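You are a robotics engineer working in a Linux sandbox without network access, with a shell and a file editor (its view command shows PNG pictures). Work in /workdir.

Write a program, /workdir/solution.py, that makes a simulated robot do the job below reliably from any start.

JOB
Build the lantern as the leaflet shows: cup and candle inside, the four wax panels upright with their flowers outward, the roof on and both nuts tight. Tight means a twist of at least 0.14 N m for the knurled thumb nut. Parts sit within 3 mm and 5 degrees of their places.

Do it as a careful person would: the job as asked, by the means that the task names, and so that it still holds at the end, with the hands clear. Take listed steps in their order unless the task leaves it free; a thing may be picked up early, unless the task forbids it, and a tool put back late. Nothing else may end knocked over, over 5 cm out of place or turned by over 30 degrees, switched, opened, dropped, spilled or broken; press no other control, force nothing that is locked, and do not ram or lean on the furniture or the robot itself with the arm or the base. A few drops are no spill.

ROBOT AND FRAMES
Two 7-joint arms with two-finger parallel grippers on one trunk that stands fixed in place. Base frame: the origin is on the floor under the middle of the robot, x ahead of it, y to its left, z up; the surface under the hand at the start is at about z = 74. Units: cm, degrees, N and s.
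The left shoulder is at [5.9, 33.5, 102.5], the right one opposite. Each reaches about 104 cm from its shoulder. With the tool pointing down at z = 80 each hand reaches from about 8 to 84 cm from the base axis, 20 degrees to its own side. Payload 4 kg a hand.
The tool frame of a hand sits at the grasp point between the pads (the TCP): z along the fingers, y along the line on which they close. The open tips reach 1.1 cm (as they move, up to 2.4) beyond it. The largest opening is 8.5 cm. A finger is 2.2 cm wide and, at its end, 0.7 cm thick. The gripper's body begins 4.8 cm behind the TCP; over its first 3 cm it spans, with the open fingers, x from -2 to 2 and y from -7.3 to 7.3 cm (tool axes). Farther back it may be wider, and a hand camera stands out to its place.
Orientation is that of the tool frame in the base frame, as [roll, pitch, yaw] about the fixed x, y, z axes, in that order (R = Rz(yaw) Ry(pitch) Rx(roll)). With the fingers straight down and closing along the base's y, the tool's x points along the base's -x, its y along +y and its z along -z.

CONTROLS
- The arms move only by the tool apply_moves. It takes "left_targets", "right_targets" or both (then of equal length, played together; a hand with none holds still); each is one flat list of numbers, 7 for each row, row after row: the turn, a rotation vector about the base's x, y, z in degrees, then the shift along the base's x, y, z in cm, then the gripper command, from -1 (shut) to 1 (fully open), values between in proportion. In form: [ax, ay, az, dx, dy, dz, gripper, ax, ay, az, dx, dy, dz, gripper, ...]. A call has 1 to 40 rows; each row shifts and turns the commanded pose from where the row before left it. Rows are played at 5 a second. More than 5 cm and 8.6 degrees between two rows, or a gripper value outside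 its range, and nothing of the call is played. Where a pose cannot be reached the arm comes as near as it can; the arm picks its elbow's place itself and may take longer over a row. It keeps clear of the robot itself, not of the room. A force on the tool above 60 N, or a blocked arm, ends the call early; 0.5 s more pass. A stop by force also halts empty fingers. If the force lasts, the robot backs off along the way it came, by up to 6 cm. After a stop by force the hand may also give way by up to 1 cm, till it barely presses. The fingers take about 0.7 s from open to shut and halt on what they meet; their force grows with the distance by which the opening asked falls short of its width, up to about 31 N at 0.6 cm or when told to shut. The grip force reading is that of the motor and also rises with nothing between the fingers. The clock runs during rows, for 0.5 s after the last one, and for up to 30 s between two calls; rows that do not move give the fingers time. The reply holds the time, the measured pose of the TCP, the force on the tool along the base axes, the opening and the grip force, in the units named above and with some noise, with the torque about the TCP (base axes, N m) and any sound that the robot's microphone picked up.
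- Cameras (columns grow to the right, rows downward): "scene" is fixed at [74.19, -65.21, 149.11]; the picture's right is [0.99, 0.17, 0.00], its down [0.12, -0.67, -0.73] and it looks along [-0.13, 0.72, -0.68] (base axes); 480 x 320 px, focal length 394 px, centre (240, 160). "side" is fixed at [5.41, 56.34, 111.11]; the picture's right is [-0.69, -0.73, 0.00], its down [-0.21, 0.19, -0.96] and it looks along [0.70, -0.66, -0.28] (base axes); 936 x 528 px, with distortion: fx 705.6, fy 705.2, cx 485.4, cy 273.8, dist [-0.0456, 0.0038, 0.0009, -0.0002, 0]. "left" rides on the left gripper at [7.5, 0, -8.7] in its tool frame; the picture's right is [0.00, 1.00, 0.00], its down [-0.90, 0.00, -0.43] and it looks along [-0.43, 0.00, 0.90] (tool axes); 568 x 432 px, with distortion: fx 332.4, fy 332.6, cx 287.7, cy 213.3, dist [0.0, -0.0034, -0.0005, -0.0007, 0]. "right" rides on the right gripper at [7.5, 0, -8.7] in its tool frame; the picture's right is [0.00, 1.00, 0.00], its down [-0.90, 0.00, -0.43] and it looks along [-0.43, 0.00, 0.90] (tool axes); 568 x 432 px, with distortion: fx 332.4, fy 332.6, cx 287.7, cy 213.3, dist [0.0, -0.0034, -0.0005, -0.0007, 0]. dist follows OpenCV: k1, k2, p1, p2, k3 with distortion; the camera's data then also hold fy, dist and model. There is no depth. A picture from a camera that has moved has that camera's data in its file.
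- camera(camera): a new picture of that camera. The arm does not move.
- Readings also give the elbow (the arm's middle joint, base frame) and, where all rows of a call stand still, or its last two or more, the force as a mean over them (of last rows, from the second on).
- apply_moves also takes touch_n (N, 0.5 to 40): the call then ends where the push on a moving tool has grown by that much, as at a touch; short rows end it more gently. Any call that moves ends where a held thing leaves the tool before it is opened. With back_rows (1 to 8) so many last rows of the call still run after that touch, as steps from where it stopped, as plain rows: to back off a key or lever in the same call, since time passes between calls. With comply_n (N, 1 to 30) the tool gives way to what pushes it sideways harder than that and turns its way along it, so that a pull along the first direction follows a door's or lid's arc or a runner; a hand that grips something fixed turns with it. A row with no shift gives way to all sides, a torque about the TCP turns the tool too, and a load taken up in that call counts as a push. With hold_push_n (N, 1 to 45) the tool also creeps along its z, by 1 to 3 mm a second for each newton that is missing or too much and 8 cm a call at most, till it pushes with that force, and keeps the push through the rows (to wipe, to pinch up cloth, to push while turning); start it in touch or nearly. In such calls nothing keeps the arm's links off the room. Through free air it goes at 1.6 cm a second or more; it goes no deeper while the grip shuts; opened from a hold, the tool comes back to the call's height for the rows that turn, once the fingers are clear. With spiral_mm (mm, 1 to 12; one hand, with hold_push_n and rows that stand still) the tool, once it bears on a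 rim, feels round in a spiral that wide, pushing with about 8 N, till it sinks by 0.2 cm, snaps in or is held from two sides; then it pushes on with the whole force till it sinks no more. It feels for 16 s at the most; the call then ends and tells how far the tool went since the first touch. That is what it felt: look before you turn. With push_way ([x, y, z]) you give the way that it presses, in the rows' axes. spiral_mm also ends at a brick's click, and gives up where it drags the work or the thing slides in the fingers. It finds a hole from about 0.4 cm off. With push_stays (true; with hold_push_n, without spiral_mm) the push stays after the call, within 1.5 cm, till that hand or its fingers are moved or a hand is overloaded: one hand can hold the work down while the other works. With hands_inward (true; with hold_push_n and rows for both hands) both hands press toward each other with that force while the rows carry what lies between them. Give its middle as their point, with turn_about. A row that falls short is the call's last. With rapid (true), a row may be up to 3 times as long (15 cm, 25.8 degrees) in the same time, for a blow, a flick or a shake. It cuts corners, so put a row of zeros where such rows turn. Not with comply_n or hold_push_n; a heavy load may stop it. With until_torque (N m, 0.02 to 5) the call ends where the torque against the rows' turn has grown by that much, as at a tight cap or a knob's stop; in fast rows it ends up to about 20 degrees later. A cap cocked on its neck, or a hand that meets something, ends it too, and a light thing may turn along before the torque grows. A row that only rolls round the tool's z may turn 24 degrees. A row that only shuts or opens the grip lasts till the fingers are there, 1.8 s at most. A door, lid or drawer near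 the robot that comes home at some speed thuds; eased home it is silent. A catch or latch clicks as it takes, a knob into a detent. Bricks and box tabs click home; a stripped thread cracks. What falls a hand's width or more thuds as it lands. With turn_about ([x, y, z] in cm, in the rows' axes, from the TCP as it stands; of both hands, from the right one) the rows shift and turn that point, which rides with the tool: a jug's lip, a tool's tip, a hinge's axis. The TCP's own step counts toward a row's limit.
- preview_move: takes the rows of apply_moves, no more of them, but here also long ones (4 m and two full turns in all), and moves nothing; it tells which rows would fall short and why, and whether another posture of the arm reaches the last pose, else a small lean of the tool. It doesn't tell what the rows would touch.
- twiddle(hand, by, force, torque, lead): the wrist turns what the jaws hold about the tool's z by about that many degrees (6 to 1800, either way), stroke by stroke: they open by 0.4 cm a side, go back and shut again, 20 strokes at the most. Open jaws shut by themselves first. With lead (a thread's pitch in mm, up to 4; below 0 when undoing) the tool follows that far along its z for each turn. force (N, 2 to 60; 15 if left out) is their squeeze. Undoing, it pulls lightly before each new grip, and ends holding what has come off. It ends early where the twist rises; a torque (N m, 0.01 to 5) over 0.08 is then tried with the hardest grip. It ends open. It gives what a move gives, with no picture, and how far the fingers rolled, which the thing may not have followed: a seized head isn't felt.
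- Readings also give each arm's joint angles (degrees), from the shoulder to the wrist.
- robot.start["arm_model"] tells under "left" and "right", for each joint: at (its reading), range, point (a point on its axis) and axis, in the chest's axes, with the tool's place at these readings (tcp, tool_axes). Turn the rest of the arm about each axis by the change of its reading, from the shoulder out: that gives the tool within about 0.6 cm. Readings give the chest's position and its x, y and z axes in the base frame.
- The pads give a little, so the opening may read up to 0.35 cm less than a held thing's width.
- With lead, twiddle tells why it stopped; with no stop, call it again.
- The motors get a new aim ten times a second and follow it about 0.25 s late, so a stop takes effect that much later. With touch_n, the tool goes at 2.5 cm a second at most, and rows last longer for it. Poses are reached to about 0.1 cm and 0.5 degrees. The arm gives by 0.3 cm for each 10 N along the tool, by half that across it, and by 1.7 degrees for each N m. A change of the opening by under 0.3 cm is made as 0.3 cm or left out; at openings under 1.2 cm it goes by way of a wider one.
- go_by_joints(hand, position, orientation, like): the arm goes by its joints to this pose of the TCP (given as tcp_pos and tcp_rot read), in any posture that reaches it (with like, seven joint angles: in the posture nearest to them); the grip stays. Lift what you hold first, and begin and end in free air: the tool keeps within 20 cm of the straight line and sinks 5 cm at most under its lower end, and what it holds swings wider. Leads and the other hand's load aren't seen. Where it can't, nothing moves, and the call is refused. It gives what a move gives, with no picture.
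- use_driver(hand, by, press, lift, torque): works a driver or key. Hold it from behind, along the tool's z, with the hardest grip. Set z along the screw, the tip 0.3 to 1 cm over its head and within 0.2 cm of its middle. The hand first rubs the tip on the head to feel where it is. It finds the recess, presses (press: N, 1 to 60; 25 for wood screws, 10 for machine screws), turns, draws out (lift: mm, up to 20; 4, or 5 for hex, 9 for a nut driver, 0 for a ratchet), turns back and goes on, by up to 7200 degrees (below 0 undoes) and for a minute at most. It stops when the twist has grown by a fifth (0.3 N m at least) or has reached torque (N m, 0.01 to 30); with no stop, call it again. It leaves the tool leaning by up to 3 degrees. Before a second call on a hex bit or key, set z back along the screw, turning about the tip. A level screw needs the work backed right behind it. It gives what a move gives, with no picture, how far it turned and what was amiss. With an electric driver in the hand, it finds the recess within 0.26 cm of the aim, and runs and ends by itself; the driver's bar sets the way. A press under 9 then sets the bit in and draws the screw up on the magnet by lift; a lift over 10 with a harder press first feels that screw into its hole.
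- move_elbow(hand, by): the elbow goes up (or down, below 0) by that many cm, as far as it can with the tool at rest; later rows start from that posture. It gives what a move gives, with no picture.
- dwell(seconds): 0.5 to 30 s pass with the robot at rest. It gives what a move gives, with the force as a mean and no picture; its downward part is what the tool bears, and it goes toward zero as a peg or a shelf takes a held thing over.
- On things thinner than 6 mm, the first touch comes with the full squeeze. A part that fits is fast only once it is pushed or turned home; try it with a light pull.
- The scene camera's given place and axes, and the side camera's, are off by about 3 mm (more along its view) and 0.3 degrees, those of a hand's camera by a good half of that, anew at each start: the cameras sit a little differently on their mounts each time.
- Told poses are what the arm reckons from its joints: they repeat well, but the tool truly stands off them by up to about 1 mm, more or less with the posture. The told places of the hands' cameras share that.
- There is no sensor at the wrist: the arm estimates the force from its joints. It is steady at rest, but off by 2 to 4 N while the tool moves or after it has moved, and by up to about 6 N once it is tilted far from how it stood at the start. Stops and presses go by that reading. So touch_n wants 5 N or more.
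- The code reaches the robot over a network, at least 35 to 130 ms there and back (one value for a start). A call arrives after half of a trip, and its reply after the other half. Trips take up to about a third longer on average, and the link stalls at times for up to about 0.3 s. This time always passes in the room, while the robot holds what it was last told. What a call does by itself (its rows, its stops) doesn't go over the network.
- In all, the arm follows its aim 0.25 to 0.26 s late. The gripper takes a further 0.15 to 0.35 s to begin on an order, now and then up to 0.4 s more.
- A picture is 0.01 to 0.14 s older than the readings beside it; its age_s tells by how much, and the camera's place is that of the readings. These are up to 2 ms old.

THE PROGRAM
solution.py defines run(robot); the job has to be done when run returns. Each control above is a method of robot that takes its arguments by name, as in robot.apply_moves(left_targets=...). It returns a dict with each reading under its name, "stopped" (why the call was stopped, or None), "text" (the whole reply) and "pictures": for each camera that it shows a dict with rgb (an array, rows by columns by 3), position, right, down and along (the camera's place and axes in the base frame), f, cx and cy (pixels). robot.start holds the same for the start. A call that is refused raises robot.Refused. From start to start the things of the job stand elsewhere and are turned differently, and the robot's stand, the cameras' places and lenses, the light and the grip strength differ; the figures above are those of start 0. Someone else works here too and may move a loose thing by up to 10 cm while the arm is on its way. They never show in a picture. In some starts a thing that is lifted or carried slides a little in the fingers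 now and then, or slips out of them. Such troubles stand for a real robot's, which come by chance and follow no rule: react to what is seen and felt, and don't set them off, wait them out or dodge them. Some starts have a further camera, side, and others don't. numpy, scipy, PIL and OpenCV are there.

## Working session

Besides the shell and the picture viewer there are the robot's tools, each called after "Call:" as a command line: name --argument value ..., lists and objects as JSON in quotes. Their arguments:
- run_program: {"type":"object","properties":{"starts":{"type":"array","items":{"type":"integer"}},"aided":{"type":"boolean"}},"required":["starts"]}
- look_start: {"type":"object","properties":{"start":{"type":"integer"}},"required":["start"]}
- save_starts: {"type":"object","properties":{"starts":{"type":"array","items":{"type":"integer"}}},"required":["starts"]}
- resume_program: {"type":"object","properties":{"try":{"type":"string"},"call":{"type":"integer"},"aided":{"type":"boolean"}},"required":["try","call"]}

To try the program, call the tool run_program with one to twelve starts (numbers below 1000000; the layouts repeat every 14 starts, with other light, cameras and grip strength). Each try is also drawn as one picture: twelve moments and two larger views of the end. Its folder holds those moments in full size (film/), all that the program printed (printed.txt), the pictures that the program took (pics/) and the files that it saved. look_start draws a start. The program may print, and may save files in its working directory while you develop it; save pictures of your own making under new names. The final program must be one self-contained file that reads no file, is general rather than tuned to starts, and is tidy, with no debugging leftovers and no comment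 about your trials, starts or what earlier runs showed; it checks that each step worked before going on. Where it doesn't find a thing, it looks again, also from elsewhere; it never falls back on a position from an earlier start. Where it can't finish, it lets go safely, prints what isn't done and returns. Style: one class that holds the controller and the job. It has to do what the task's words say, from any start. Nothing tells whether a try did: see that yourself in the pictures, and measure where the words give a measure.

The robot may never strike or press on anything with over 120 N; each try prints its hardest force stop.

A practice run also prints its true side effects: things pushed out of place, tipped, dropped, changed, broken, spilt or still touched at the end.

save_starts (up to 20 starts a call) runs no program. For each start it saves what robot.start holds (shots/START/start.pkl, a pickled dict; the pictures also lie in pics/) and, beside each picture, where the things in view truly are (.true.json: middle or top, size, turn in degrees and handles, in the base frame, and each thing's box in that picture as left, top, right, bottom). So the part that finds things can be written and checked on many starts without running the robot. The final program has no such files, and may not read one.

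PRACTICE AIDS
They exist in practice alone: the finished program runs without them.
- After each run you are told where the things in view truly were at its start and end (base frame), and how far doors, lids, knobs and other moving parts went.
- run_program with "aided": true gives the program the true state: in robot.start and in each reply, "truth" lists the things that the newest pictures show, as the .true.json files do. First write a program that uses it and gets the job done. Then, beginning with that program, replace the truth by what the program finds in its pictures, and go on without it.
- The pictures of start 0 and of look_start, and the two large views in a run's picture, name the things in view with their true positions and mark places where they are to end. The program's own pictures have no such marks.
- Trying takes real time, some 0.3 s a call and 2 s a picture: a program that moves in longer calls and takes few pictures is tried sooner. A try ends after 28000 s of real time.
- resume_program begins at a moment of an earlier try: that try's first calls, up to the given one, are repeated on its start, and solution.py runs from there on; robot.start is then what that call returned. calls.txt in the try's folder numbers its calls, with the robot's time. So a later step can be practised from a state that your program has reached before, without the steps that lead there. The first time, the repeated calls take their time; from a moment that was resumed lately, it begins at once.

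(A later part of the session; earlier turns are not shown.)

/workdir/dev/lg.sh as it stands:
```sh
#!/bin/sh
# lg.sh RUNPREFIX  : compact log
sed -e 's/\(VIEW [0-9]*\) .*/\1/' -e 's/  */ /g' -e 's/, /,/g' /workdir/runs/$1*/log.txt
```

```bash
cd /workdir; for s in 0 1 7 4; do echo == $s; dev/lg.sh 048_start$s | sed -n '/flip on purpose\|check_upright/,$p' | awk '/> check_upright/{c=1} /flowers/&&c{printf "%s/%s ",$4,$6} /HEAD_DOWN/{print; c=0} /> pick|^ ! pick|> set_down|> seat|stopped/{print; p=($0~/> pick/)} /fit toppled/&&p{print} /> let_go|> survey/{p=0}' | cut -c1-170 | head -32; done
```

```text
== 0
0.01/1243 0.00/1898 0.28/1832 0.00/2851  HEAD_DOWN False phase 1
 > pick left toppled panel 3 <[53.27 18.57 78.48] y-129.8 t40.1>
 fit toppled panel sup 0.70 n 44 d [ 0.03 -0.02 -0. ] r [-0.03 -0.04 -0. ] -> <[54.34 19.8 78.18] y-145.4 t89.9>
 fit toppled panel sup 0.65 n 43 d [-0. 0. -0.] r [0.1 0.12 0. ] -> <[54.34 19.81 78.18] y-92.9 t89.9>
 > set_down left <[39. 12. 74.] y83.7 t0.0> 12.00
 HEAD_DOWN True phase 2
 > pick left toppled panel 3 <[38.85 10.64 75.56] y83.3 t52.3>
 fit toppled panel sup 0.52 n 221 d [-0.05 0.01 0. ] r [ 0. -0.03 0.74] -> <[38.93 12.01 73.98] y84.7 t2.4>
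 fit toppled panel sup 0.49 n 247 d [-0. 0. 0.] r [ 0. -0.01 0.19] -> <[38.92 12.01 73.98] y84.9 t2.4>
 > seat left block <[0. 2.4 0.6] y0.0 t0.0>
 #253 apply l n2 t497.4 p[54.79,20.67,79.67] r[-179.3,38.5,50.2] F[1.4,-0.7,1.2] w7.83 g30.0 J3,7 -4.3,-38.7 stopped in row 2 (left hand): it sank and bears again,or is h
0.00/1054 0.31/2304 0.00/1575 0.01/3419  HEAD_DOWN True phase 3
 > pick left toppled panel 3 <[52.97 18.44 78.39] y-129.6 t44.4>
 fit toppled panel sup 0.65 n 34 d [ 0.01 -0.01 -0. ] r [0.3 0.37 0.04] -> <[54.04 19.71 78.21] y-123.1 t85.6>
 fit toppled panel sup 0.59 n 32 d [ 0.02 -0.02 -0. ] r [-0.11 -0.13 -0.01] -> <[54.06 19.69 78.21] y-125.3 t85.6>
 > set_down left <[42. 9. 74.] y80.7 t0.0> 12.00
 HEAD_DOWN False phase 3
 > pick right toppled panel 3 <[41.91 8.44 75.29] y81.0 t0.3>
 fit toppled panel sup 0.43 n 237 d [ 0.01 -0. -0. ] r [ 0. 0. -0.18] -> <[42. 8.94 73.9 ] y80.8 t0.3>
 fit toppled panel sup 0.48 n 255 d [ 0.01 -0. -0. ] r [ 0. 0. -0.19] -> <[42.01 8.94 73.9 ] y80.6 t0.3>
 > set_down right <[ 60. -15. 74.] y-9.0 t0.0> 11.50
 HEAD_DOWN False phase 3
 > pick left toppled panel 3 <[ 58.85 -14.82 75.57] y-10.0 t50.1>
 fit toppled panel sup 0.71 n 223 d [0.01 0.07 0. ] r [-0. -0. 0.15] -> <[ 60.16 -14.93 73.94] y-8.9 t0.7>
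 fit toppled panel sup 0.82 n 243 d [0. 0.02 0. ] r [-0. -0. 0.25] -> <[ 60.16 -14.91 73.94] y-8.7 t0.7>
 > seat left block <[0. 2.4 0.6] y0.0 t0.0>
 #357 apply l n2 t735.5 p[55.09,21.06,79.63] r[-179.5,40.1,50.6] F[2.3,-0.1,2.2] w7.83 g30.8 J3,7 -15.2,-43.9 stopped in row 2 (left hand): it sank and bears again,or is 
0.01/1253 0.00/1903 0.30/1847 0.00/2858  HEAD_DOWN False phase 3
 > pick left panel 3 <[54.19 19.94 81.59] y140.9 t0.1>
 > seat left frame <[ 4.4 -0. 1.4] y90.0 t0.0>
== 1
0.02/1212 0.00/1924 0.28/1798 0.00/2883  HEAD_DOWN False phase 1
 > pick left toppled panel 2 <[50.78 13.21 78.6 ] y-127.4 t30.4>
 fit toppled panel sup 0.68 n 125 d [ 0.04 -0.03 -0. ] r [-0.22 -0.29 -0. ] -> <[51.77 14.45 78.19] y-169.4 t89.6>
 fit toppled panel sup 0.65 n 64 d [-0.02 0.01 -0. ] r [0.56 0.73 0.01] -> <[51.76 14.46 78.19] y-67.9 t89.6>
 > set_down left <[60. 27. 74.] y119.9 t0.0> 12.00
 HEAD_DOWN True phase 2
 > pick left toppled panel 2 <[60.32 26.44 75.37] y-59.6 t7.4>
 fit toppled panel sup 0.41 n 216 d [0.01 0. 0. ] r [ 0. -0. 0.02] -> <[59.99 27.01 73.95] y120.4 t2.4>
 fit toppled panel sup 0.35 n 234 d [-0.01 -0. -0. ] r [ 0. -0. 0.06] -> <[59.99 27. 73.95] y120.5 t2.4>
 > set_down left <[69. 9. 74.] y-59.6 t0.0> 11.50
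 HEAD_DOWN True phase 2
 > pick left toppled panel 2 <[68.34 10.28 75.53] y-60.2 t50.6>
 fit toppled panel sup 0.68 n 220 d [0.01 0. 0. ] r [-0. 0. 0.] -> <[69.01 9.14 73.91] y-59.9 t0.6>
 fit toppled panel sup 0.86 n 246 d [0. 0. 0.] r [-0. 0. 0.16] -> <[69.01 9.14 73.91] y-59.8 t0.6>
 > seat left block <[ 0. -2.4 0.6] y0.0 t0.0>
 #270 apply l n2 t524.4 p[52.6,15.28,79.58] r[-179.8,41.2,52.5] F[0.9,2.8,1.1] w7.84 g42.6 J3,7 -40.6,-62.2 stopped in row 2 (left hand): it sank and bears again,or is he
0.29/1929 0.00/1188 0.01/2886 0.00/1762  HEAD_DOWN True phase 3
 > pick left toppled panel 2 <[50.75 12.87 78.49] y-127.4 t40.2>
 fit toppled panel sup 0.76 n 51 d [ 0.01 -0.01 0. ] r [0.41 0.54 0. ] -> <[51.76 14.16 78.19] y-50.3 t89.8>
 fit toppled panel sup 0.65 n 46 d [ 0.02 -0.01 -0. ] r [0.48 0.63 0. ] -> <[51.78 14.15 78.19] y-43.4 t89.8>
 > set_down left <[60. 27. 74.] y111.9 t0.0> 12.00
 HEAD_DOWN False phase 3
 > pick left toppled panel 2 <[60.22 26.51 75.41] y111.7 t2.6>
 fit toppled panel sup 0.60 n 224 d [-0. -0. -0.] r [ 0.01 -0.03 0.58] -> <[60.06 26.95 73.98] y112.3 t2.5>
 fit toppled panel sup 0.62 n 247 d [-0.02 -0.01 -0. ] r [-0. 0.02 -0.51] -> <[60.04 26.95 73.98] y111.8 t2.5>
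 > set_down left <[66. 12. 74.] y-38.3 t0.0> 11.50
 HEAD_DOWN False phase 3
 > pick left toppled panel 2 <[64.95 12.8 75.54] y-38.4 t51.2>
 fit toppled panel sup 0.77 n 224 d [ 0.02 0.03 -0. ] r [-0. 0. 0.1] -> <[66.02 11.99 73.93] y-38.3 t1.2>
 fit toppled panel sup 0.80 n 245 d [-0.02 -0.02 0. ] r [ 0. -0. -0.22] -> <[66.01 11.97 73.93] y-38.5 t1.2>
 > seat left block <[ 0. -2.4 0.6] y0.0 t0.0>
 #372 apply l n2 t757.7 p[52.4,15.07,79.6] r[-179.7,39.3,52.4] F[2.4,1.9,0.3] w7.84 g42.1 J3,7 -37.3,-61.1 stopped in row 2 (left hand): it sank and bears again,or is hel
== 7
0.02/1243 0.00/1917 0.30/1844 0.00/2880  HEAD_DOWN False phase 1
 > pick left toppled panel 1 <[57.88 23.15 78.6 ] y-144.9 t30.3>
 fit toppled panel sup 0.69 n 92 d [ 0.02 -0.03 0. ] r [0.31 0.22 0. ] -> <[59.19 24.03 78.2 ] y-93.1 t89.7>
 fit toppled panel sup 0.59 n 74 d [-0. 0.01 0. ] r [-0.08 -0.05 -0. ] -> <[59.19 24.04 78.2 ] y-101.2 t89.7>
 > set_down left <[66. 33. 74.] y125.0 t0.0> 12.00
 HEAD_DOWN True phase 2
 > pick left toppled panel 1 <[66.29 32.67 75.3 ] y125.4 t0.9>
 fit toppled panel sup 0.66 n 238 d [-0. -0. -0.] r [-0. 0. -0.1] -> <[66. 33.1 73.92] y125.3 t0.9>
 fit toppled panel sup 0.70 n 253 d [-0. -0. -0.] r [-0. 0. -0.09] -> <[65.99 33.1 73.92] y125.2 t0.9>
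 > set_down left <[66. 36. 74.] y35.4 t0.0> 3.50
 HEAD_DOWN True phase 2
 > pick left toppled panel 1 <[65.03 35.24 75.57] y35.9 t50.3>
 fit toppled panel sup 0.80 n 225 d [-0.01 0.01 -0. ] r [ 0. -0. -0.34] -> <[66.1 36.01 73.94] y35.2 t0.4>
 fit toppled panel sup 0.82 n 246 d [ 0.01 -0.01 0. ] r [-0. 0. 0.1] -> <[66.11 36. 73.94] y35.3 t0.4>
 > seat left block <[0. 7.2 0.6] y0.0 t0.0>
 #257 apply l n2 t484.4 p[48.24,16.2,79.63] r[-180.0,40.8,35.9] F[0.7,1.8,1.4] w7.84 g25.5 J3,7 -12.2,-35.6 stopped in row 2 (left hand): it sank and bears again,or is he
0.29/1943 0.00/1268 0.01/2922 0.00/1880  HEAD_DOWN True phase 3
 > pick left toppled panel 1 <[46.12 14.69 78.61] y-144.5 t30.2>
 fit toppled panel sup 0.67 n 114 d [ 0.01 -0.02 0. ] r [0.48 0.34 0. ] -> <[47.43 15.59 78.2 ] y-74.4 t89.8>
 fit toppled panel sup 0.71 n 106 d [-0. 0. 0.] r [-0.15 -0.11 -0. ] -> <[47.42 15.6 78.2 ] y-82.7 t89.8>
 > set_down left <[57. -3. 74.] y124.6 t0.0> 12.00
 HEAD_DOWN False phase 3
 > pick left toppled panel 1 <[57.23 -3.29 75.32] y-54.8 t0.4>
 fit toppled panel sup 0.72 n 225 d [0.01 0.01 0. ] r [ 0. 0. -0.18] -> <[56.95 -2.86 73.94] y125.0 t0.4>
 fit toppled panel sup 0.67 n 244 d [-0.01 -0.01 -0. ] r [-0. -0. 0.29] -> <[56.94 -2.87 73.94] y125.3 t0.4>
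 > set_down left <[60. -3. 74.] y5.2 t0.0> 11.50
 HEAD_DOWN False phase 3
 > pick left toppled panel 1 <[58.69 -3.3 75.48] y5.0 t50.5>
 fit toppled panel sup 0.79 n 225 d [-0. 0.01 -0. ] r [ 0. 0. -0.] -> <[60. -3.17 73.85] y5.0 t0.5>
 fit toppled panel sup 0.75 n 249 d [ 0. -0.01 0. ] r [ 0. 0. -0.11] -> <[60. -3.18 73.85] y4.9 t0.5>
 > seat left block <[0. 7.2 0.6] y0.0 t0.0>
0.02/1264 0.00/1958 0.29/1872 0.00/2943  HEAD_DOWN False phase 3
== 4
0.02/1259 0.00/1913 0.29/1860 0.00/2881  HEAD_DOWN False phase 1
 > pick left toppled panel 3 <[48.91 16.34 78.51] y-137.9 t39.8>
 fit toppled panel sup 0.82 n 57 d [ 0.02 -0.02 -0. ] r [ 0.41 0.37 -0. ] -> <[50.14 17.41 78.2 ] y-27.6 t89.8>
 fit toppled panel sup 0.69 n 56 d [-0.01 0.01 0. ] r [ 0.12 0.11 -0. ] -> <[50.14 17.42 78.2 ] y-32.1 t89.8>
 > set_down left <[45. 0. 74.] y101.8 t0.0> 12.00
 HEAD_DOWN True phase 2
 > pick left toppled panel 3 <[45.14 -0.52 75.31] y-77.5 t2.1>
 fit toppled panel sup 0.61 n 226 d [-0.02 -0. 0. ] r [ 0. -0. 0.02] -> <[45. 0.02 73.94] y102.5 t2.1>
 fit toppled panel sup 0.58 n 242 d [ 0.03 0.01 -0. ] r [-0. 0. -0.14] -> <[45.03 0.02 73.94] y102.3 t2.1>
 > set_down left <[48. -3. 74.] y-77.5 t0.0> 3.50
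 HEAD_DOWN True phase 2
 > pick left toppled panel 3 <[47.73 -1.87 75.58] y-77.8 t49.8>
 fit toppled panel sup 0.90 n 224 d [0.06 0.01 0. ] r [ 0. 0. -0.3] -> <[48.08 -3.12 73.94] y-77.8 t0.3>
 fit toppled panel sup 0.89 n 249 d [-0.02 -0. -0. ] r [-0. -0. 0.08] -> <[48.06 -3.13 73.94] y-77.7 t0.3>
 > seat left block <[ 0. -2.4 0.6] y0.0 t0.0>
 #297 apply l n2 t552.9 p[54.49,21.57,79.44] r[179.8,41.7,42.2] F[-1.4,-2.7,1.1] w7.85 g24.4 J3,7 27.5,-19.9 stopped in row 2 (left hand): it sank and bears again,or is h
0.26/1867 0.00/1284 0.01/2812 0.00/1894  HEAD_DOWN True phase 3
 > pick left toppled panel 3 <[54.55 21.57 78.5 ] y42.2 t40.3>
 fit toppled panel sup 0.45 n 152 d [-0. 0.01 0. ] r [-0.37 -0.33 0. ] -> <[53.33 20.48 78.2 ] y103.6 t89.7>
 fit toppled panel sup 0.26 n 237 d [-0.01 0.01 -0. ] r [-0.29 -0.26 0. ] -> <[53.32 20.48 78.2 ] y115.2 t89.7>
 ! pick: the toppled panel 3 is no longer where it was
0.28/1854 0.00/1286 0.01/2793 0.00/1899  HEAD_DOWN True phase 3
 > pick left toppled panel 3 <[54.57 21.6 78.51] y42.2 t40.4>
 fit toppled panel sup 0.45 n 152 d [-0.01 0.01 0. ] r [-0.41 -0.37 0. ] -> <[53.34 20.51 78.22] y97.4 t89.6>
 fit toppled panel sup 0.28 n 168 d [-0.01 0.01 -0. ] r [ 0.19 0.18 -0. ] -> <[53.34 20.51 78.22] y79.6 t89.6>
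 ! pick: the toppled panel 3 is no longer where it was
0.00/1263 0.26/1899 0.00/1867 0.01/2854  HEAD_DOWN True phase 3
 > pick left toppled panel 3 <[54.57 21.59 78.5 ] y42.2 t40.3>
 fit toppled panel sup 0.37 n 152 d [ 0.01 -0.01 0. ] r [-0.82 -0.74 0.01] -> <[53.37 20.47 78.2 ] y118.9 t89.7>
 fit toppled panel sup 0.26 n 168 d [-0. 0. -0.] r [ 0.07 0.06 -0. ] -> <[53.36 20.48 78.2 ] y117.7 t89.7>
 ! pick: the toppled panel 3 is no longer where it was
0.00/1281 0.28/1909 0.00/1899 0.01/2867  HEAD_DOWN True phase 3
```

```bash
cd /workdir; cat mk.sh; wc -l src/*.py; ls runs | tail -5
```

```text
#!/bin/sh
cd /workdir
if [ "$1" = final ]; then cat src/a_vision.py src/b_job.py > solution.py; else cat src/a_vision.py src/b_job.py dev/harness.py $1 > solution.py; fi
cat src/a_vision.py src/b_job.py > dev/sol.py
python -m py_compile solution.py && wc -l solution.py
  661 src/a_vision.py
 1042 src/b_job.py
 1703 total
048_start1
048_start13
048_start2
048_start4
048_start7
```

```bash
cd /workdir; cat src/b_job.py | sed -n 1,620p
```

```text
# ---------------------------------------------------------------- the controller and the job

HANDS = ('left', 'right')
ARM_REACH = 72.0        # from the shoulder to the wrist's centre, short of a straight arm
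WORK_REACH = 69.3       # the same seen from above, with the hand upright over the frame
HAND_ROOM = 20.0        # between the hands
HIGH = 106.0            # a height of the TCP at which the hand passes over everything
LOW_LIFT = 1.5          # of a thing that is moved over free table
FINGER_PLAY = 0.8       # between a pad and a part as the hand comes down
TOUCH = 7.0             # the rise in force that counts as a touch
NUT_PITCH = 1.0         # mm
SNUG, TIGHT = 0.15, 0.22    # N m; the job asks for 0.14
NUDGES = ((0, 0), (0, 0), (0.12, 0), (-0.12, 0), (0, 0.12), (0, -0.12))     # of the aim, try after try
LEANS = range(-20, 70, 10)      # of the hand, to reach things that are far off or close to others
TIPPING_LEAN = 55       # of the hand that takes a fallen part; it sets it down leaning the other way
PANEL_LEANS = range(-65, 70, 5)     # of the hand against the face of a toppled panel
ROUNDS, DEAD_ENDS = 20, 4       # after so many fresh looks, or so many that show no way on, the job is given up
PANELS = ('panel 1', 'panel 2', 'panel 3', 'panel 4')
NUTS = ('nut 1', 'nut 2')
STEPS = (('cup',), ('candle',), PANELS, ('roof',), NUTS)

# Where the hands look from, in rounds: the distance and bearing from the shoulder, and the lean.
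LOOKOUTS = ({'left': ((50, -23, 12), (70, -18, 25)), 'right': ((52, 22, 12), (76, 15, 25))},
            {'left': ((48, -48, 5), (56, -4, 15), (76, -32, 32)), 'right': ((46, 45, 5), (62, -3, 20), (74, 30, 32))})

# By what carries a thing: how far it may stray from where it is thought to be, and the poses to try first.
STRAYS = {None: Record(slack=(0.7, 0.7, 0, 0, 0, 3), starts=[pose()]),
          'block': Record(slack=(0.5, 0.2, 0, 1.5, 0, 1), starts=[pose(turn=(lean, 0, 0)) for lean in (0, -4, 4)]),
          'frame': Record(slack=(0.2, 0.2, 0.3, 1.5, 1.5, 1), starts=[pose(z * UP) for z in (0, 0.6, 1.2)])}


class Trouble(Exception):
    """A step did not go as it should."""


class NoWay(Trouble):
    """No way was found to do a step."""


class FellShort(Trouble):
    """An arm came to the end of its reach or of a joint."""


def kind_of(name):
    return name.rstrip(' 1234')


def other_hand(hand):
    return HANDS[1 - HANDS.index(hand)]


def raised(T, height):
    return pose(height * UP) @ T


def drawn_back(tool, way):
    return tool @ pose((0, 0, -way))


def straight(start, goal, pace, swing=0.0):
    """Poses from one to another, pace cm apart at most; swing is their turn about the vertical."""
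    shift = (goal - start)[:3, 3]
    rest = turn_of(pose(turn=-swing * UP) @ goal @ inv(start))
    count = int(np.ceil(max(norm(shift) / pace, (abs(swing) + norm(rest)) / min(8.0, 8.0 * pace), 1)))
    return [pose(start[:3, 3] + share * shift, share * swing * UP) @ pose(turn=share * rest) @ pose(-start[:3, 3])
            @ start for share in np.linspace(0, 1, count + 1)]


def footprint(kind):
    """Points that cover the place which a kind of part takes on the table."""
    rim = square_ring(5.8, 5.8, 8) if kind in ('frame', 'roof') else circle(KINDS[kind].radius, count=12)
    return at_height(np.r_[rim, 0.66 * rim, 0.33 * rim], 0)


def opening_for(name):
    """How far the fingers are open as they come down round a part."""
    return min(PARTS[kind_of(name)].width + 2 * FINGER_PLAY, FULL_OPENING)


def rise_over(kind, seat):
    """How high above its seat a part is carried."""
    return max(PARTS[kind].entry, POST_TOP) + 2.0 - seat[2, 3]


def cheapest(ways):
    return min(ways, key=itemgetter(0))


class LanternBuilder:
    def __init__(self, robot):
        self.robot = robot
        self.readings = dict(robot.start)
        chest = np.array(robot.start['chest position'])
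        self.shoulder = {hand: chest + robot.start['arm_model'][hand]['point'][1] for hand in HANDS}
        self.home = {hand: downward((*(self.shoulder[hand][:2] + (41, 0)), HIGH - 2), 0) for hand in HANDS}
        self.finger_order = {hand: 1.0 for hand in HANDS}
        self.mount = {}         # hand: the correction of its camera's told pose
        self.calibrated = set()     # the hands whose correction was refined over the frame
        self.things = {}        # name: what carries it (None, a hand or a thing) and its pose on that
        self.origin = {}        # kind: the same for the place outside the frame from which one was last taken
        self.panel_foot = None      # the place on the table under the foot of a panel that was handled
        self.table = None       # the lines that bound the table
        self.tried = []         # the grips tried so far
        self.done = []

    # ------------------------------------------------------------ the arms

    def order(self, control, **arguments):
        """Calls a control, keeps its readings and tells why it stopped, if it did."""
        reply = getattr(self.robot, control)(**arguments)
        self.readings.update(reply)
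        return reply['stopped'] or ''

    def tool(self, hand):
        T = pose(self.readings[hand + '_tcp_pos'])
        T[:3, :3] = Rotation.from_euler('xyz', self.readings[hand + '_tcp_rot'], degrees=True).as_matrix()
        return T

    def opening(self, hand):
        return self.readings[hand + '_gripper_width']

    def azimuth(self, hand, T):
        return bearing(T[:3, 3] - self.shoulder[hand])

    def spin(self, hand, T):
        """About how far the last joint is turned in a pose."""
        return wrap(bearing(T[:3, 0]) - self.azimuth(hand, T))

    def swing(self, hand, start, goal, joint=0.0):
        """The turn about the vertical between two poses that the last joint, now about there, allows."""
        spin = joint + wrap(self.spin(hand, start) - joint)
        return self.spin(hand, goal) - spin + wrap(self.azimuth(hand, goal) - self.azimuth(hand, start))

    def span(self, hand, T):
        return norm(T[:2, 3] - self.shoulder[hand][:2])

    def to_wrist(self, hand, T):
        return T[:3, 3] - WRIST * T[:3, 2] - self.shoulder[hand]

    def reaches(self, hand, *poses, leeway=0.0):
        """Whether a hand gets to these poses, well clear of the table, while the other one waits."""
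        def possible(T):
            wrist = self.to_wrist(hand, T)
            return (36 - leeway < norm(wrist) <= ARM_REACH + leeway and tilt_of(T) > 113
                    and (T @ CAMERA)[2, 3] > TABLE_Z + 4.5 and wrist_bend(wrist, T) < 108 + leeway
                    and all(norm(place[:2] - waiting) > HAND_ROOM - leeway for place in (T[:, 3], shoulder + wrist)))

        shoulder, waiting = self.shoulder[hand], self.home[other_hand(hand)][:2, 3]
        return all(map(possible, poses))

    def crew(self, T, radius=0.0):
        """The hands that can work all round a place, out to a radius."""
        return {hand for hand in HANDS if 35 + radius < self.span(hand, T) < WORK_REACH - radius
                and norm((T - self.home[other_hand(hand)])[:2, 3]) > HAND_ROOM + radius}

    def within_reach(self, hand, T):
        """The pose, drawn in toward the shoulder if it lies too far out."""
        wrist = self.to_wrist(hand, T)
        excess = norm(wrist[:2]) - np.sqrt((ARM_REACH + 0.4) ** 2 - wrist[2] ** 2)
        return pose(-max(excess, 0) * toward(bearing(wrist))) @ T

    def rows(self, hand, *ways):
        """The rows that lead through ways of poses."""
        return [[*turn_of(after @ inv(before)), *(after - before)[:3, 3], self.finger_order[hand]]
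                for way in ways for before, after in zip(way, way[1:])]

    def still(self, hand):
        return [[0.0] * 6 + [self.finger_order[hand]]]

    def play(self, hand, rows, **options):
        """Plays rows and tells whether what the options feel for ended them."""
        name = self.load(hand)
        for first in range(0, len(rows), 40):
            targets = [float(number) for row in rows[first:first + 40] for number in row]
            stopped = self.order('apply_moves', **{hand + '_targets': targets}, **options)
            self.note_foot(name)
            if name and ('left the tool' in stopped or self.opening(hand) < PARTS[kind_of(name)].width - 0.35):
                del self.things[name]
                raise Trouble(f'the {name} slipped out of the fingers')
            if stopped and options:
                return True
            if stopped:
                raise Trouble(stopped)
        return False

    def move(self, hand, goal, pace=2.0):
        self.play(hand, self.rows(hand, straight(self.tool(hand), goal, pace)))

    def feel(self, hand, way, force=TOUCH):
        """Goes along a way of (pose, pace) until something resists; tells whether it did."""
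        starts = [self.tool(hand)] + [T for T, _ in way]
        lines = [straight(start, goal, pace) for start, (goal, pace) in zip(starts, way)]
        return self.play(hand, self.rows(hand, *lines), touch_n=force)

    def feel_round(self, hand, radius):
        """Presses the load on a rim and feels for the hole in a spiral."""
        self.play(hand, 2 * self.still(hand), hold_push_n=TOUCH + 1, spiral_mm=10.0 * radius, push_way=[0.0, 0.0, -1.0])

    def set_fingers(self, hand, opening):
        order = min(2 * opening / FULL_OPENING - 1, 1.0)
        if order != self.finger_order[hand]:
            self.finger_order[hand] = order
            self.play(hand, self.still(hand))

    def travel(self, hand, goal, level=None):
        """Goes up to a level, over to the goal and down, turning the way that the last joint allows."""
        start, goal = self.tool(hand), self.within_reach(hand, goal)
        level = self.free_level(hand) if level is None else level
        up, over = [self.within_reach(hand, raised(T, max(level - T[2, 3], 0))) for T in (start, goal)]
        joint = self.readings[hand + '_joint angles'][6] * (1 if hand == 'right' else -1)
        across = [self.within_reach(hand, T) for T in straight(up, over, 3.5, self.swing(hand, up, over, joint))]
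        self.play(hand, self.rows(hand, straight(start, up, 2.5), across, straight(over, goal, 2.5)) + self.still(hand))
        if norm(self.tool(hand)[:3, 3] - goal[:3, 3]) > 2:
            raise FellShort(f'the {hand} hand did not get where it was sent')

    def approach(self, hand, goal, point=(0, 0, 0)):
        """Comes to a pose along the fingers, in steps that take out the arm's error at a point of the tool.

        Tells whether it got there without touching anything.
        """
        way = 0.8
        touched = self.feel(hand, [(drawn_back(goal, way), 0.5)], TOUCH + 1)
        for step in (0.4, 0.4, 0.0, 0.0):
            error = put(drawn_back(goal, way), point) - put(self.tool(hand), point)
            if touched or (step == 0 and norm(error[:2]) < 0.07):
                break
            row = [0, 0, 0, *(0.6 * error + step * goal[:3, 2]), self.finger_order[hand]]
            touched = self.play(hand, [row], touch_n=TOUCH + 1)
            way -= step
        return not touched

    def park(self, hand):
        """Puts a hand aside with its elbow up, where it is out of the other hand's way."""
        def away():
            return norm(self.tool(hand)[:3, 3] - home[:3, 3]) > 1

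        home = self.home[hand]
        try:
            if away():
                self.travel(hand, home)
        except FellShort:       # a hand that leans back has to straighten in order to rise
            tool = self.tool(hand)
            self.move(hand, self.within_reach(hand, downward((*tool[:2, 3], home[2, 3]), bearing(tool[:3, 0]))))
        for _ in range(2):
            try:
                if away() or np.abs(self.readings[hand + '_joint angles'][::2]).max() > 10:
                    self.order('go_by_joints', hand=hand, position=home[:3, 3].tolist(),
                               orientation=[180.0, 0.0, 0.0], like=[0.0, 15.0, 0.0, 90.0, 0.0, 75.0, 0.0])
                return
            except self.robot.Refused:
                self.order('move_elbow', hand=hand, by=40.0)

    def park_both(self):
        for hand in sorted(HANDS, key=lambda hand: abs(self.tool(hand)[1, 3])):
            self.park(hand)

    # ------------------------------------------------------------ what is known of the things

    def where(self, name):
        if name is None:
            return np.eye(4)
        if name in HANDS:
            return self.tool(name)
        if name not in self.things:
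            raise NoWay(f'the {name} was not found')
        return self.where(self.things[name].carrier) @ self.things[name].local

    def record(self, name, T, carrier=None):
        self.things[name] = Record(carrier=carrier, local=inv(self.where(carrier)) @ T)

    def carried_by(self, carrier):
        return [name for name, thing in self.things.items() if thing.carrier == carrier]

    def load(self, hand):
        return next(iter(self.carried_by(hand)), None)

    def note_foot(self, name):
        """Keeps in mind where a panel is in case it gets lost, unless another one is astray already."""
        if name and 'panel' in name:
            if self.panel_foot is None or all(each in self.things or each in name for each in PANELS):
                self.panel_foot = pose((*(self.where(name) @ KINDS[kind_of(name)].tipped)[:2, 3], TABLE_Z))

    def shapes(self, *but):
        return [moved(KINDS[kind_of(name)].shape, self.where(name)) for name in self.things if name not in but]

    def next_parts(self):
        """The parts of the first step that is not finished."""
        return next(filter(None, ([name for name in step if name not in self.done] for step in STEPS)), [])

    def lying(self):
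        return [name for name in self.things if kind_of(name) in LYING]

    def on_stud(self, name):
        thing = self.things[name]
        return name in NUTS and thing.carrier == 'frame' and norm(STUDS - thing.local[:2, 3], axis=1).min() < 0.4

    def top_of(self, name):
        return self.where(name)[2, 3] + KINDS[kind_of(name)].height

    def free_height(self, load):
        """How high a load is carried: over the other things, but the frame low, as it would swing in the fingers."""
        tops = [self.top_of(name) - TABLE_Z for name in self.things if name not in (load, 'leaflet')]
        return LOW_LIFT if load == 'frame' else max([STUD_TOP, *tops]) + 2.0

    def free_level(self, hand):
        """The height of the TCP at which the hand and its load pass over the things on the table."""
        load = self.load(hand)
        below = self.tool(hand)[2, 3] - self.where(load)[2, 3] if load else 2.5
        return TABLE_Z + self.free_height(load) + below

    def clearance(self, tool, opening, obstacles):
        balls = hand_balls(opening)
        return np.min(distance(obstacles, put(tool, balls[:, :3])) - balls[:, 3])

    # ------------------------------------------------------------ looking

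    def look(self, hand):
< truncated lines 320-365 >
...       return match.support >= least

    def likely_places(self, views, name, least):
        """(score, pose) for places on the table that look like a thing and are not taken by another, the best first."""
        others = self.shapes(name, *self.carried_by(name))
        return [(score, T) for score, T in search(views, kind_of(name), WORK_MIDDLE, WORK_SPAN)
                if score > least and not (others and distance(joined(*others), put(T, [UP]))[0] < 0.7)]

    def find_on_table(self, views, name):
        """Searches the whole table for a thing and tells whether it is there; clear edges make up for weak colours."""
        known = dict(self.things)
        for score, T in self.likely_places(views, name, 0.92 if name == 'leaflet' else 0.6):
            flipped = name in known and known[name].local[:3, 0] @ T[:3, 0] < 0
            self.record(name, T @ pose(turn=180 * flipped * UP))
            if name == 'leaflet' or self.sight(views, name, 0.25 if score > 0.73 else 0.55):
                return True
        self.things = known
        return False

    def find_dropped(self, views, name):
        """Looks from close by for a part that may have fallen over, and tells whether it is there."""
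        kind, around = kind_of(name), self.shapes()
        for _, T in self.likely_places(views, name, 0.5)[:3]:
            close = [altered(view, screens=around) for view in self.look_around(T)]
            place = search(close, kind, T[:2, 3], 4, 0.2)[0][1][:3, 3]
            posture, match = fit_posture(close, kind, place, around)
            if match.support > 0.4:
                self.record(name.replace(kind, posture), match.T)
                return True
        return False

    def find_fallen_panel(self, name):
        """Looks from close by for a lost panel. If no blossoms show, its foot is taken to be near where that was."""
        toppled, foot = KINDS['toppled panel'], self.panel_foot
        close = self.look_around(foot)
        screened = [altered(view, screens=self.shapes('block')) for view in close]
        starts = [T @ pose(turn=turn * UP) for rest in RESTS for turn in (0, 90)
                  for _, T in search(screened, 'toppled panel', foot[:2, 3], 11, 0.3, rest)[:2]]
        match = best_fit(close, toppled.shape, starts, (0.7, 0.7, 0.7, 5, 10, 5), self.shapes())
        if match.support > 0.5 and match.count > 60:
            ends = match.T @ toppled.tipped, match.T @ toppled.tipped @ ON_HEAD
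            T = min(ends, key=lambda T: norm((T - foot)[:3, 3]))
            self.record_fallen_panel(name, T @ ON_HEAD if head_down(close, T, self.shapes()) else T)

    def record_fallen_panel(self, name, T):
        """Notes a panel as perched, or else as toppled with that face uppermost from which it is easier to take."""
        def ease(side):
            self.record('toppled ' + name, side)
            return len(list(self.good_grips('toppled ' + name, PANEL_LEANS))) + side[2, 2]

        self.things.pop(name, None)
        if tilt_of(T) < 20:
            self.record('perched ' + name, T)
        else:
            sides = [T @ pose(turn=turn * UP) @ inv(KINDS['toppled panel'].tipped) for turn in (0, 180)]
            self.record('toppled ' + name, max(sides, key=ease))

    def check_upright(self, name):
        """Looks at both faces of a panel in the block; one that stands on its head counts as fallen."""
        close = [view for y in (-5, 5) for view in self.look_around(self.where(name) @ pose((0, y, 0)))]
        self.sight(close, name)
        if head_down(close, self.where(name), self.shapes(name)):
            self.record_fallen_panel(name, self.where(name) @ ON_HEAD)

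    def find_in_frame(self, views, name):
        """Looks for a part at its free seats in the frame and tells whether it is there."""
        for seat in self.free_seats(name, turns=[0]):
            self.record(name, self.where('frame') @ seat, 'frame')
            if self.sight(views, name, 0.45) and likeness(views, kind_of(name), self.where(name)) > 0.55:
                return True
            del self.things[name]
        return False

    def find_panels(self, views, names):
        """Finds the panels that stand in the block, more strictly once one of them may have toppled."""
        least = 0.5 if 'panel' in self.origin else 0.25
        for y in SLOTS:
            name = next((name for name in names if name not in self.things), None)
            if name:
                self.record(name, self.where('block') @ pose((0, y, SLOT_FLOOR)), 'block')
                if not (self.sight(views, name, least) and likeness(views, 'panel', self.where(name)) > 0.6):
                    del self.things[name]

    def face_panel(self, views, name):
        """Turns what is known of a panel to agree with the side that has the flowers; tells whether that shows."""
        T = self.where(name)
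        (front, front_area), (back, back_area) = [flower_share(views, T, side, self.shapes(name)) for side in (-1, 1)]
        if max(front_area, back_area) < 100:
            return False
        if (front < 0.08) if front_area > back_area else (back > 0.08):
            self.record(name, T @ pose(turn=180 * UP), self.things[name].carrier)
        return True

    def take_stock(self, views):
        """Finds the things anew, except the parts that are fitted, and tells whether none is missing."""
        self.things = {name: self.things[name] for name in ('frame', *self.done) if self.done}
        if not self.find_on_table(views, 'frame'):
            return False
        names = [name for name in ('leaflet', 'block', 'roof', 'cup', 'candle', *NUTS) if name not in self.done]
        panels = [name for name in PANELS if name not in self.done]
        handled = [name for name in self.next_parts() if kind_of(name) in self.origin]
        toppling = [name for name in handled if kind_of(name) in FALLEN]
        beside = [altered(view, screens=self.shapes()) for view in views]
        for name in names:
            if name not in toppling:
                self.find_on_table(beside, name)
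        if 'block' in self.things:
            self.find_panels(views, panels)
        for name in handled:
            found = (name in self.things or (name in toppling and self.find_dropped(beside, name))
                     or self.find_in_frame(views, name))
            if not found and name in PANELS and not self.lying():
                self.find_fallen_panel(name)
        for name in panels:
            if name in self.things and not self.face_panel(views, name):
                del self.things[name]
        if 'toppled panel' in self.origin:
            for name in self.carried_by('block'):
                self.check_upright(name)
        return len(self.things) == 1 + len(self.done + names + panels)

    def survey(self):
        """Looks over the table from above, from more places if something is not found."""
        views = []
        self.park_both()
        for lookouts in LOOKOUTS:
            for hand, places in lookouts.items():
                self.park(other_hand(hand))
                self.set_fingers(hand, FULL_OPENING)
                for reach, angle, lean in places:
                    place = self.shoulder[hand] + reach * toward(angle)
                    self.travel(hand, downward((*place[:2], HIGH), angle, lean), HIGH)
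                    views.append(self.look(hand))
                if hand not in self.mount:
                    self.mount[hand] = self.calibrate_roughly(views[-len(places):])
            if self.take_stock(views):
                break
        self.table = table_outline(views)

    def check_load(self, view, hand):
        """Measures how the load sits between the pads, in which it may have slid down or twisted."""
        name, pads = self.load(hand), self.tool(hand) @ pose((0, 0, 1.2))
        kind, T, around = kind_of(name), self.where(name), self.shapes(name)
        shape, turn = KINDS[kind].shape, 3.0 if kind == 'roof' else 0.0
        if kind != 'panel':
            slack, starts = (0.2, 0.1, 0, 0.3, 1, turn), [raised(T, -drop) for drop in (0, 0.6, 1.2)]
            slide = T[2, 3] - best_fit([view], shape, starts, (0, 0.1, 0.5, 0, 0, turn), around, pads).T[2, 3]
        elif self.opening(hand) > PANEL_HALF:      # held by its edges, about which it may have swung
            slack, slide, pads = (0.1, 0.15, 0.5, 5, 0.5, 0.5), 0.0, pose(pads[:3, 3], turn_of(T))
            starts = [pads @ pose(turn=(swing, 0, 0)) @ inv(pads) @ T for swing in range(-24, 25, 8)]
            T = best_fit([view], shape, starts, slack, around, pads).T
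        else:
            slack = (0.05, 0.05, 0, 0.2, 1.5, 0.2)
            T = fit([view], shape, T, slack, around, pads).T
            slide = panel_slide(view, T)
        match = fit([view], shape, raised(T, -slide if abs(slide) > 0.2 else 0), slack, around, pads)
        if match.support < 0.35 and match.count > 40:       # a part that drags on the table slides sideways too
            starts = [pose(pads[:3, :3] @ (x, 0, z)) @ T for x in (-1, 0, 1) for z in (0.5, 1.4)]
            match = best_fit([view], shape, starts, (0.5, 0.1, 0.5, 1, 3, turn), around, pads)
            if match.support < 0.6 or kind == 'panel':
                raise Trouble(f'the {name} does not sit right in the fingers')
        if match.support >= 0.35:
            self.record(name, match.T, hand)

    def inspect(self, hand, name, seat):
        """Checks from two places that a part which was just let go sits in its seat."""
        tool, middle = self.tool(hand), self.where('frame')[:3, 3]
        side = np.sign(tool[:3, 1] @ (middle + toward(self.azimuth(hand, tool) + 180) - tool[:3, 3]))
        views = [self.look(hand)]
        self.travel(hand, raised(tool @ pose((0, 8 * side, 0)), max(self.free_level(hand) - tool[2, 3], 0)))
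        views.append(self.look(hand))
        self.sight_carrier(views, 'frame')
        if not self.sight(views, name):
            raise Trouble(f'the {name} does not show in its seat')
        if kind_of(name) == 'panel':
            self.face_panel(views, name)
        error = inv(seat) @ self.things[name].local
        centre = KINDS[kind_of(name)].height / 2 * UP
        if norm(put(error, centre) - centre) > PARTS[kind_of(name)].leeway or norm(turn_of(error)) > 5:
            raise Trouble(f'the {name} does not sit as it should')

    def sight_carrier(self, views, name):
        """Refines the pose of the block or the frame, which goes by its roof once that is on."""
        marker = 'roof' if name == 'frame' and 'roof' in self.done else name
        before = self.where(marker)
        match = fit(views, KINDS[marker].shape, before, STRAYS[None].slack, self.shapes(marker))
        if match.support < 0.3:
            raise Trouble(f'the {name} is no longer where it was')
        self.record(name, match.T @ inv(before) @ self.where(name))

    def sight_stud(self, view, seat):
        """Corrects the frame's place by the stud of one seat."""
        stud = self.where('frame') @ pose((*seat[:2, 3], 0))
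        match = fit([view], STUD, stud, (0.15, 0.15, 0, 0, 0, 0), self.shapes('frame'), reaches=(5, 3, 2))
        if match.support > 0.5:
            self.record('frame', match.T @ inv(stud) @ self.where('frame'))

    def find_holes(self, hand):
        """Finds which corners of the held roof have the holes."""
        self.move(hand, self.within_reach(hand, raised(self.tool(hand), 3.0)), 1.0)
        view = self.look(hand)
        self.check_load(view, hand)
        roof = self.where('roof')
        contrast = spot_contrast(view, put(roof, at_height(POST * CORNERS, ROOF_PLATE / 2)), 0.12, 0.7)
        if contrast[1::2].max() > contrast[::2].max():
            self.record('roof', roof @ pose(turn=90 * UP), hand)

    # ------------------------------------------------------------ planning

    def grips(self, name, leans):
        """The poses in which the tool can hold a part."""
        part, T = PARTS[kind_of(name)], self.where(name)
        for lean, hold, heading in product(leans, part.holds, part.headings):
            cosine, sine, _ = toward(lean)
            dip = (PAD_HALF_WIDTH - PAD_ROUNDING) * abs(sine) + PAD_ROUNDING * (1 - cosine)
            tips = np.r_[hold, part.tips + dip] + 0.55 * (part.top - part.tips) * sine * toward(heading)
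            yield T @ drawn_back(downward(tips, heading, lean), tip_reach(part.width))

    def hover_over(self, name, grip, gap=3.0):
        """The pose behind a grip in which the finger tips stand clear of the part by a gap."""
        return drawn_back(grip, KINDS[kind_of(name)].height - PARTS[kind_of(name)].tips + gap)

    def strain(self, hand, T):
        """A cost that grows toward the arm's limits. A hand that leans forward needs more of its last joint."""
        wrist, spin = self.to_wrist(hand, T), self.spin(hand, T) * (1 + 1.5 * max(T[2, 0], 0))
        return (spin / 110) ** 4 + (max(norm(wrist) - 64, 32 - wrist[0], 0) / 5) ** 2

    def good_grips(self, name, leans=(0,)):
        """(cost, hand, grip) for each grip that a hand reaches without touching other things."""
        beneath = [other for other in self.things if self.top_of(other) < self.where(name)[2, 3] + 0.2]
        obstacles = joined(*self.shapes(name, *beneath))
        for grip in self.grips(name, leans):
            hover = self.hover_over(name, grip)
            hands = [hand for hand in HANDS if self.reaches(hand, grip, hover)]
            room = min(self.clearance(T, opening_for(name), obstacles) for T in (grip, hover)) if hands else 0
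            repeats = sum(norm(grip - tried) < 1 for tried in self.tried)
            cost = 3 * max(2.0 - room, 0) ** 2 + (180 - tilt_of(grip)) / 5 + 2 * repeats
            yield from ((cost + self.strain(hand, grip), hand, grip) for hand in hands if room > 0.2)

    def free_seats(self, name, turns=None):
        """The poses in the frame that a part may take: at the seat that it is in, or else at the empty ones."""
        part = PARTS[kind_of(name)]
        users = [[other for other in self.carried_by('frame') if kind_of(other) == kind_of(name)
                  and norm(self.things[other].local[:2, 3] - seat[:2, 3]) < 2] for seat in part.seats]
        wanted = [name] if [name] in users else []
        return [seat @ pose(turn=turn * UP) for seat, user in zip(part.seats, users) if user == wanted
                for turn in turns or part.turns]

    def ways_to_fit(self, name):
        """(cost, hand, name, grip, seat) for each way to take a part and seat it with one hand."""
        kind, frame = kind_of(name), self.where('frame')
        for (cost, hand, grip), seat in product(self.good_grips(name), self.free_seats(name)):
            hold = inv(self.where(name)) @ grip
            heading = bearing(hold[:3, 0])
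            end = frame @ seat @ pose(turn=-heading * (kind != 'panel') * UP) @ hold
            if (hand in self.calibrated and self.reaches(hand, end, raised(end, rise_over(kind, seat)))
```

```bash
cd /workdir; sed -n 318,367p src/b_job.py
```

```text
    def look(self, hand):
        picture = self.robot.camera(camera=hand)['pictures'][hand]
        return make_view(picture, self.tool(hand), self.mount.get(hand, np.eye(4)), self.opening(hand))

    def look_around(self, T, hand=None):
        """Views of a place on the table from three sides, by the nearer hand unless one is named."""
        hand, views = hand or min(HANDS, key=lambda hand: self.span(hand, T)), []
        self.park(other_hand(hand))
        for spin in (-120, 0, 120):
            self.travel(hand, downward((*T[:2, 3], TABLE_Z + 17), self.azimuth(hand, T) + spin))
            self.set_fingers(hand, FULL_OPENING)
            views.append(self.look(hand))
        return views

    def calibrate_roughly(self, views):
        """Finds how a hand's camera sits on its mount from where the pads show, and corrects the views."""
        match = max((fit_mount([view], pads_shape(view.opening), view.tool, np.zeros(6)) for view in views),
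                    key=attrgetter('support'))
        mount = match.mount if match.support > 0.5 else pose()
        for view in views:
            view.T = view.T @ mount
        return mount

    def calibrate(self, hand):
        """Refines how a hand's camera sits on its mount, by looking at the frame."""
        frame = self.where('frame')
        views = self.look_around(frame, hand)
        match = fit_mount(views, KINDS['frame'].shape, frame, STRAYS[None].slack, self.shapes('frame'))
        if match.support < 0.55:
            raise Trouble('the frame is no longer where it was')
        self.mount[hand] = self.mount[hand] @ match.mount
        self.calibrated.add(hand)
        self.record('frame', match.T)

    def sight(self, views, name, least=0.35):
        """Refines a thing's pose and tells whether it shows about where it is thought to be."""
        kind, carrier = KINDS[kind_of(name)], self.things[name].carrier
        lengthwise = kind_of(name) != 'toppled panel'       # from above, the hand hides the ends of that
        slack = np.array(STRAYS[carrier].slack) * [lengthwise, 1, 1, 1, 1, kind.period > 0]
        starts = [self.where(name) @ start for start in STRAYS[carrier].starts]
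        match = best_fit(views, kind.shape, starts, slack, self.shapes(name))
        if (name, carrier) == ('roof', None) and match.support < 0.6:
            propped = fit_propped(views, kind.shape, match.T, self.shapes(name))
            match = propped if propped.support > max(match.support + 0.15, 0.55) else match
        if match.support >= least:
            self.record(name, match.T, carrier)
        return match.support >= least

    def likely_places(self, views, name, least):
```

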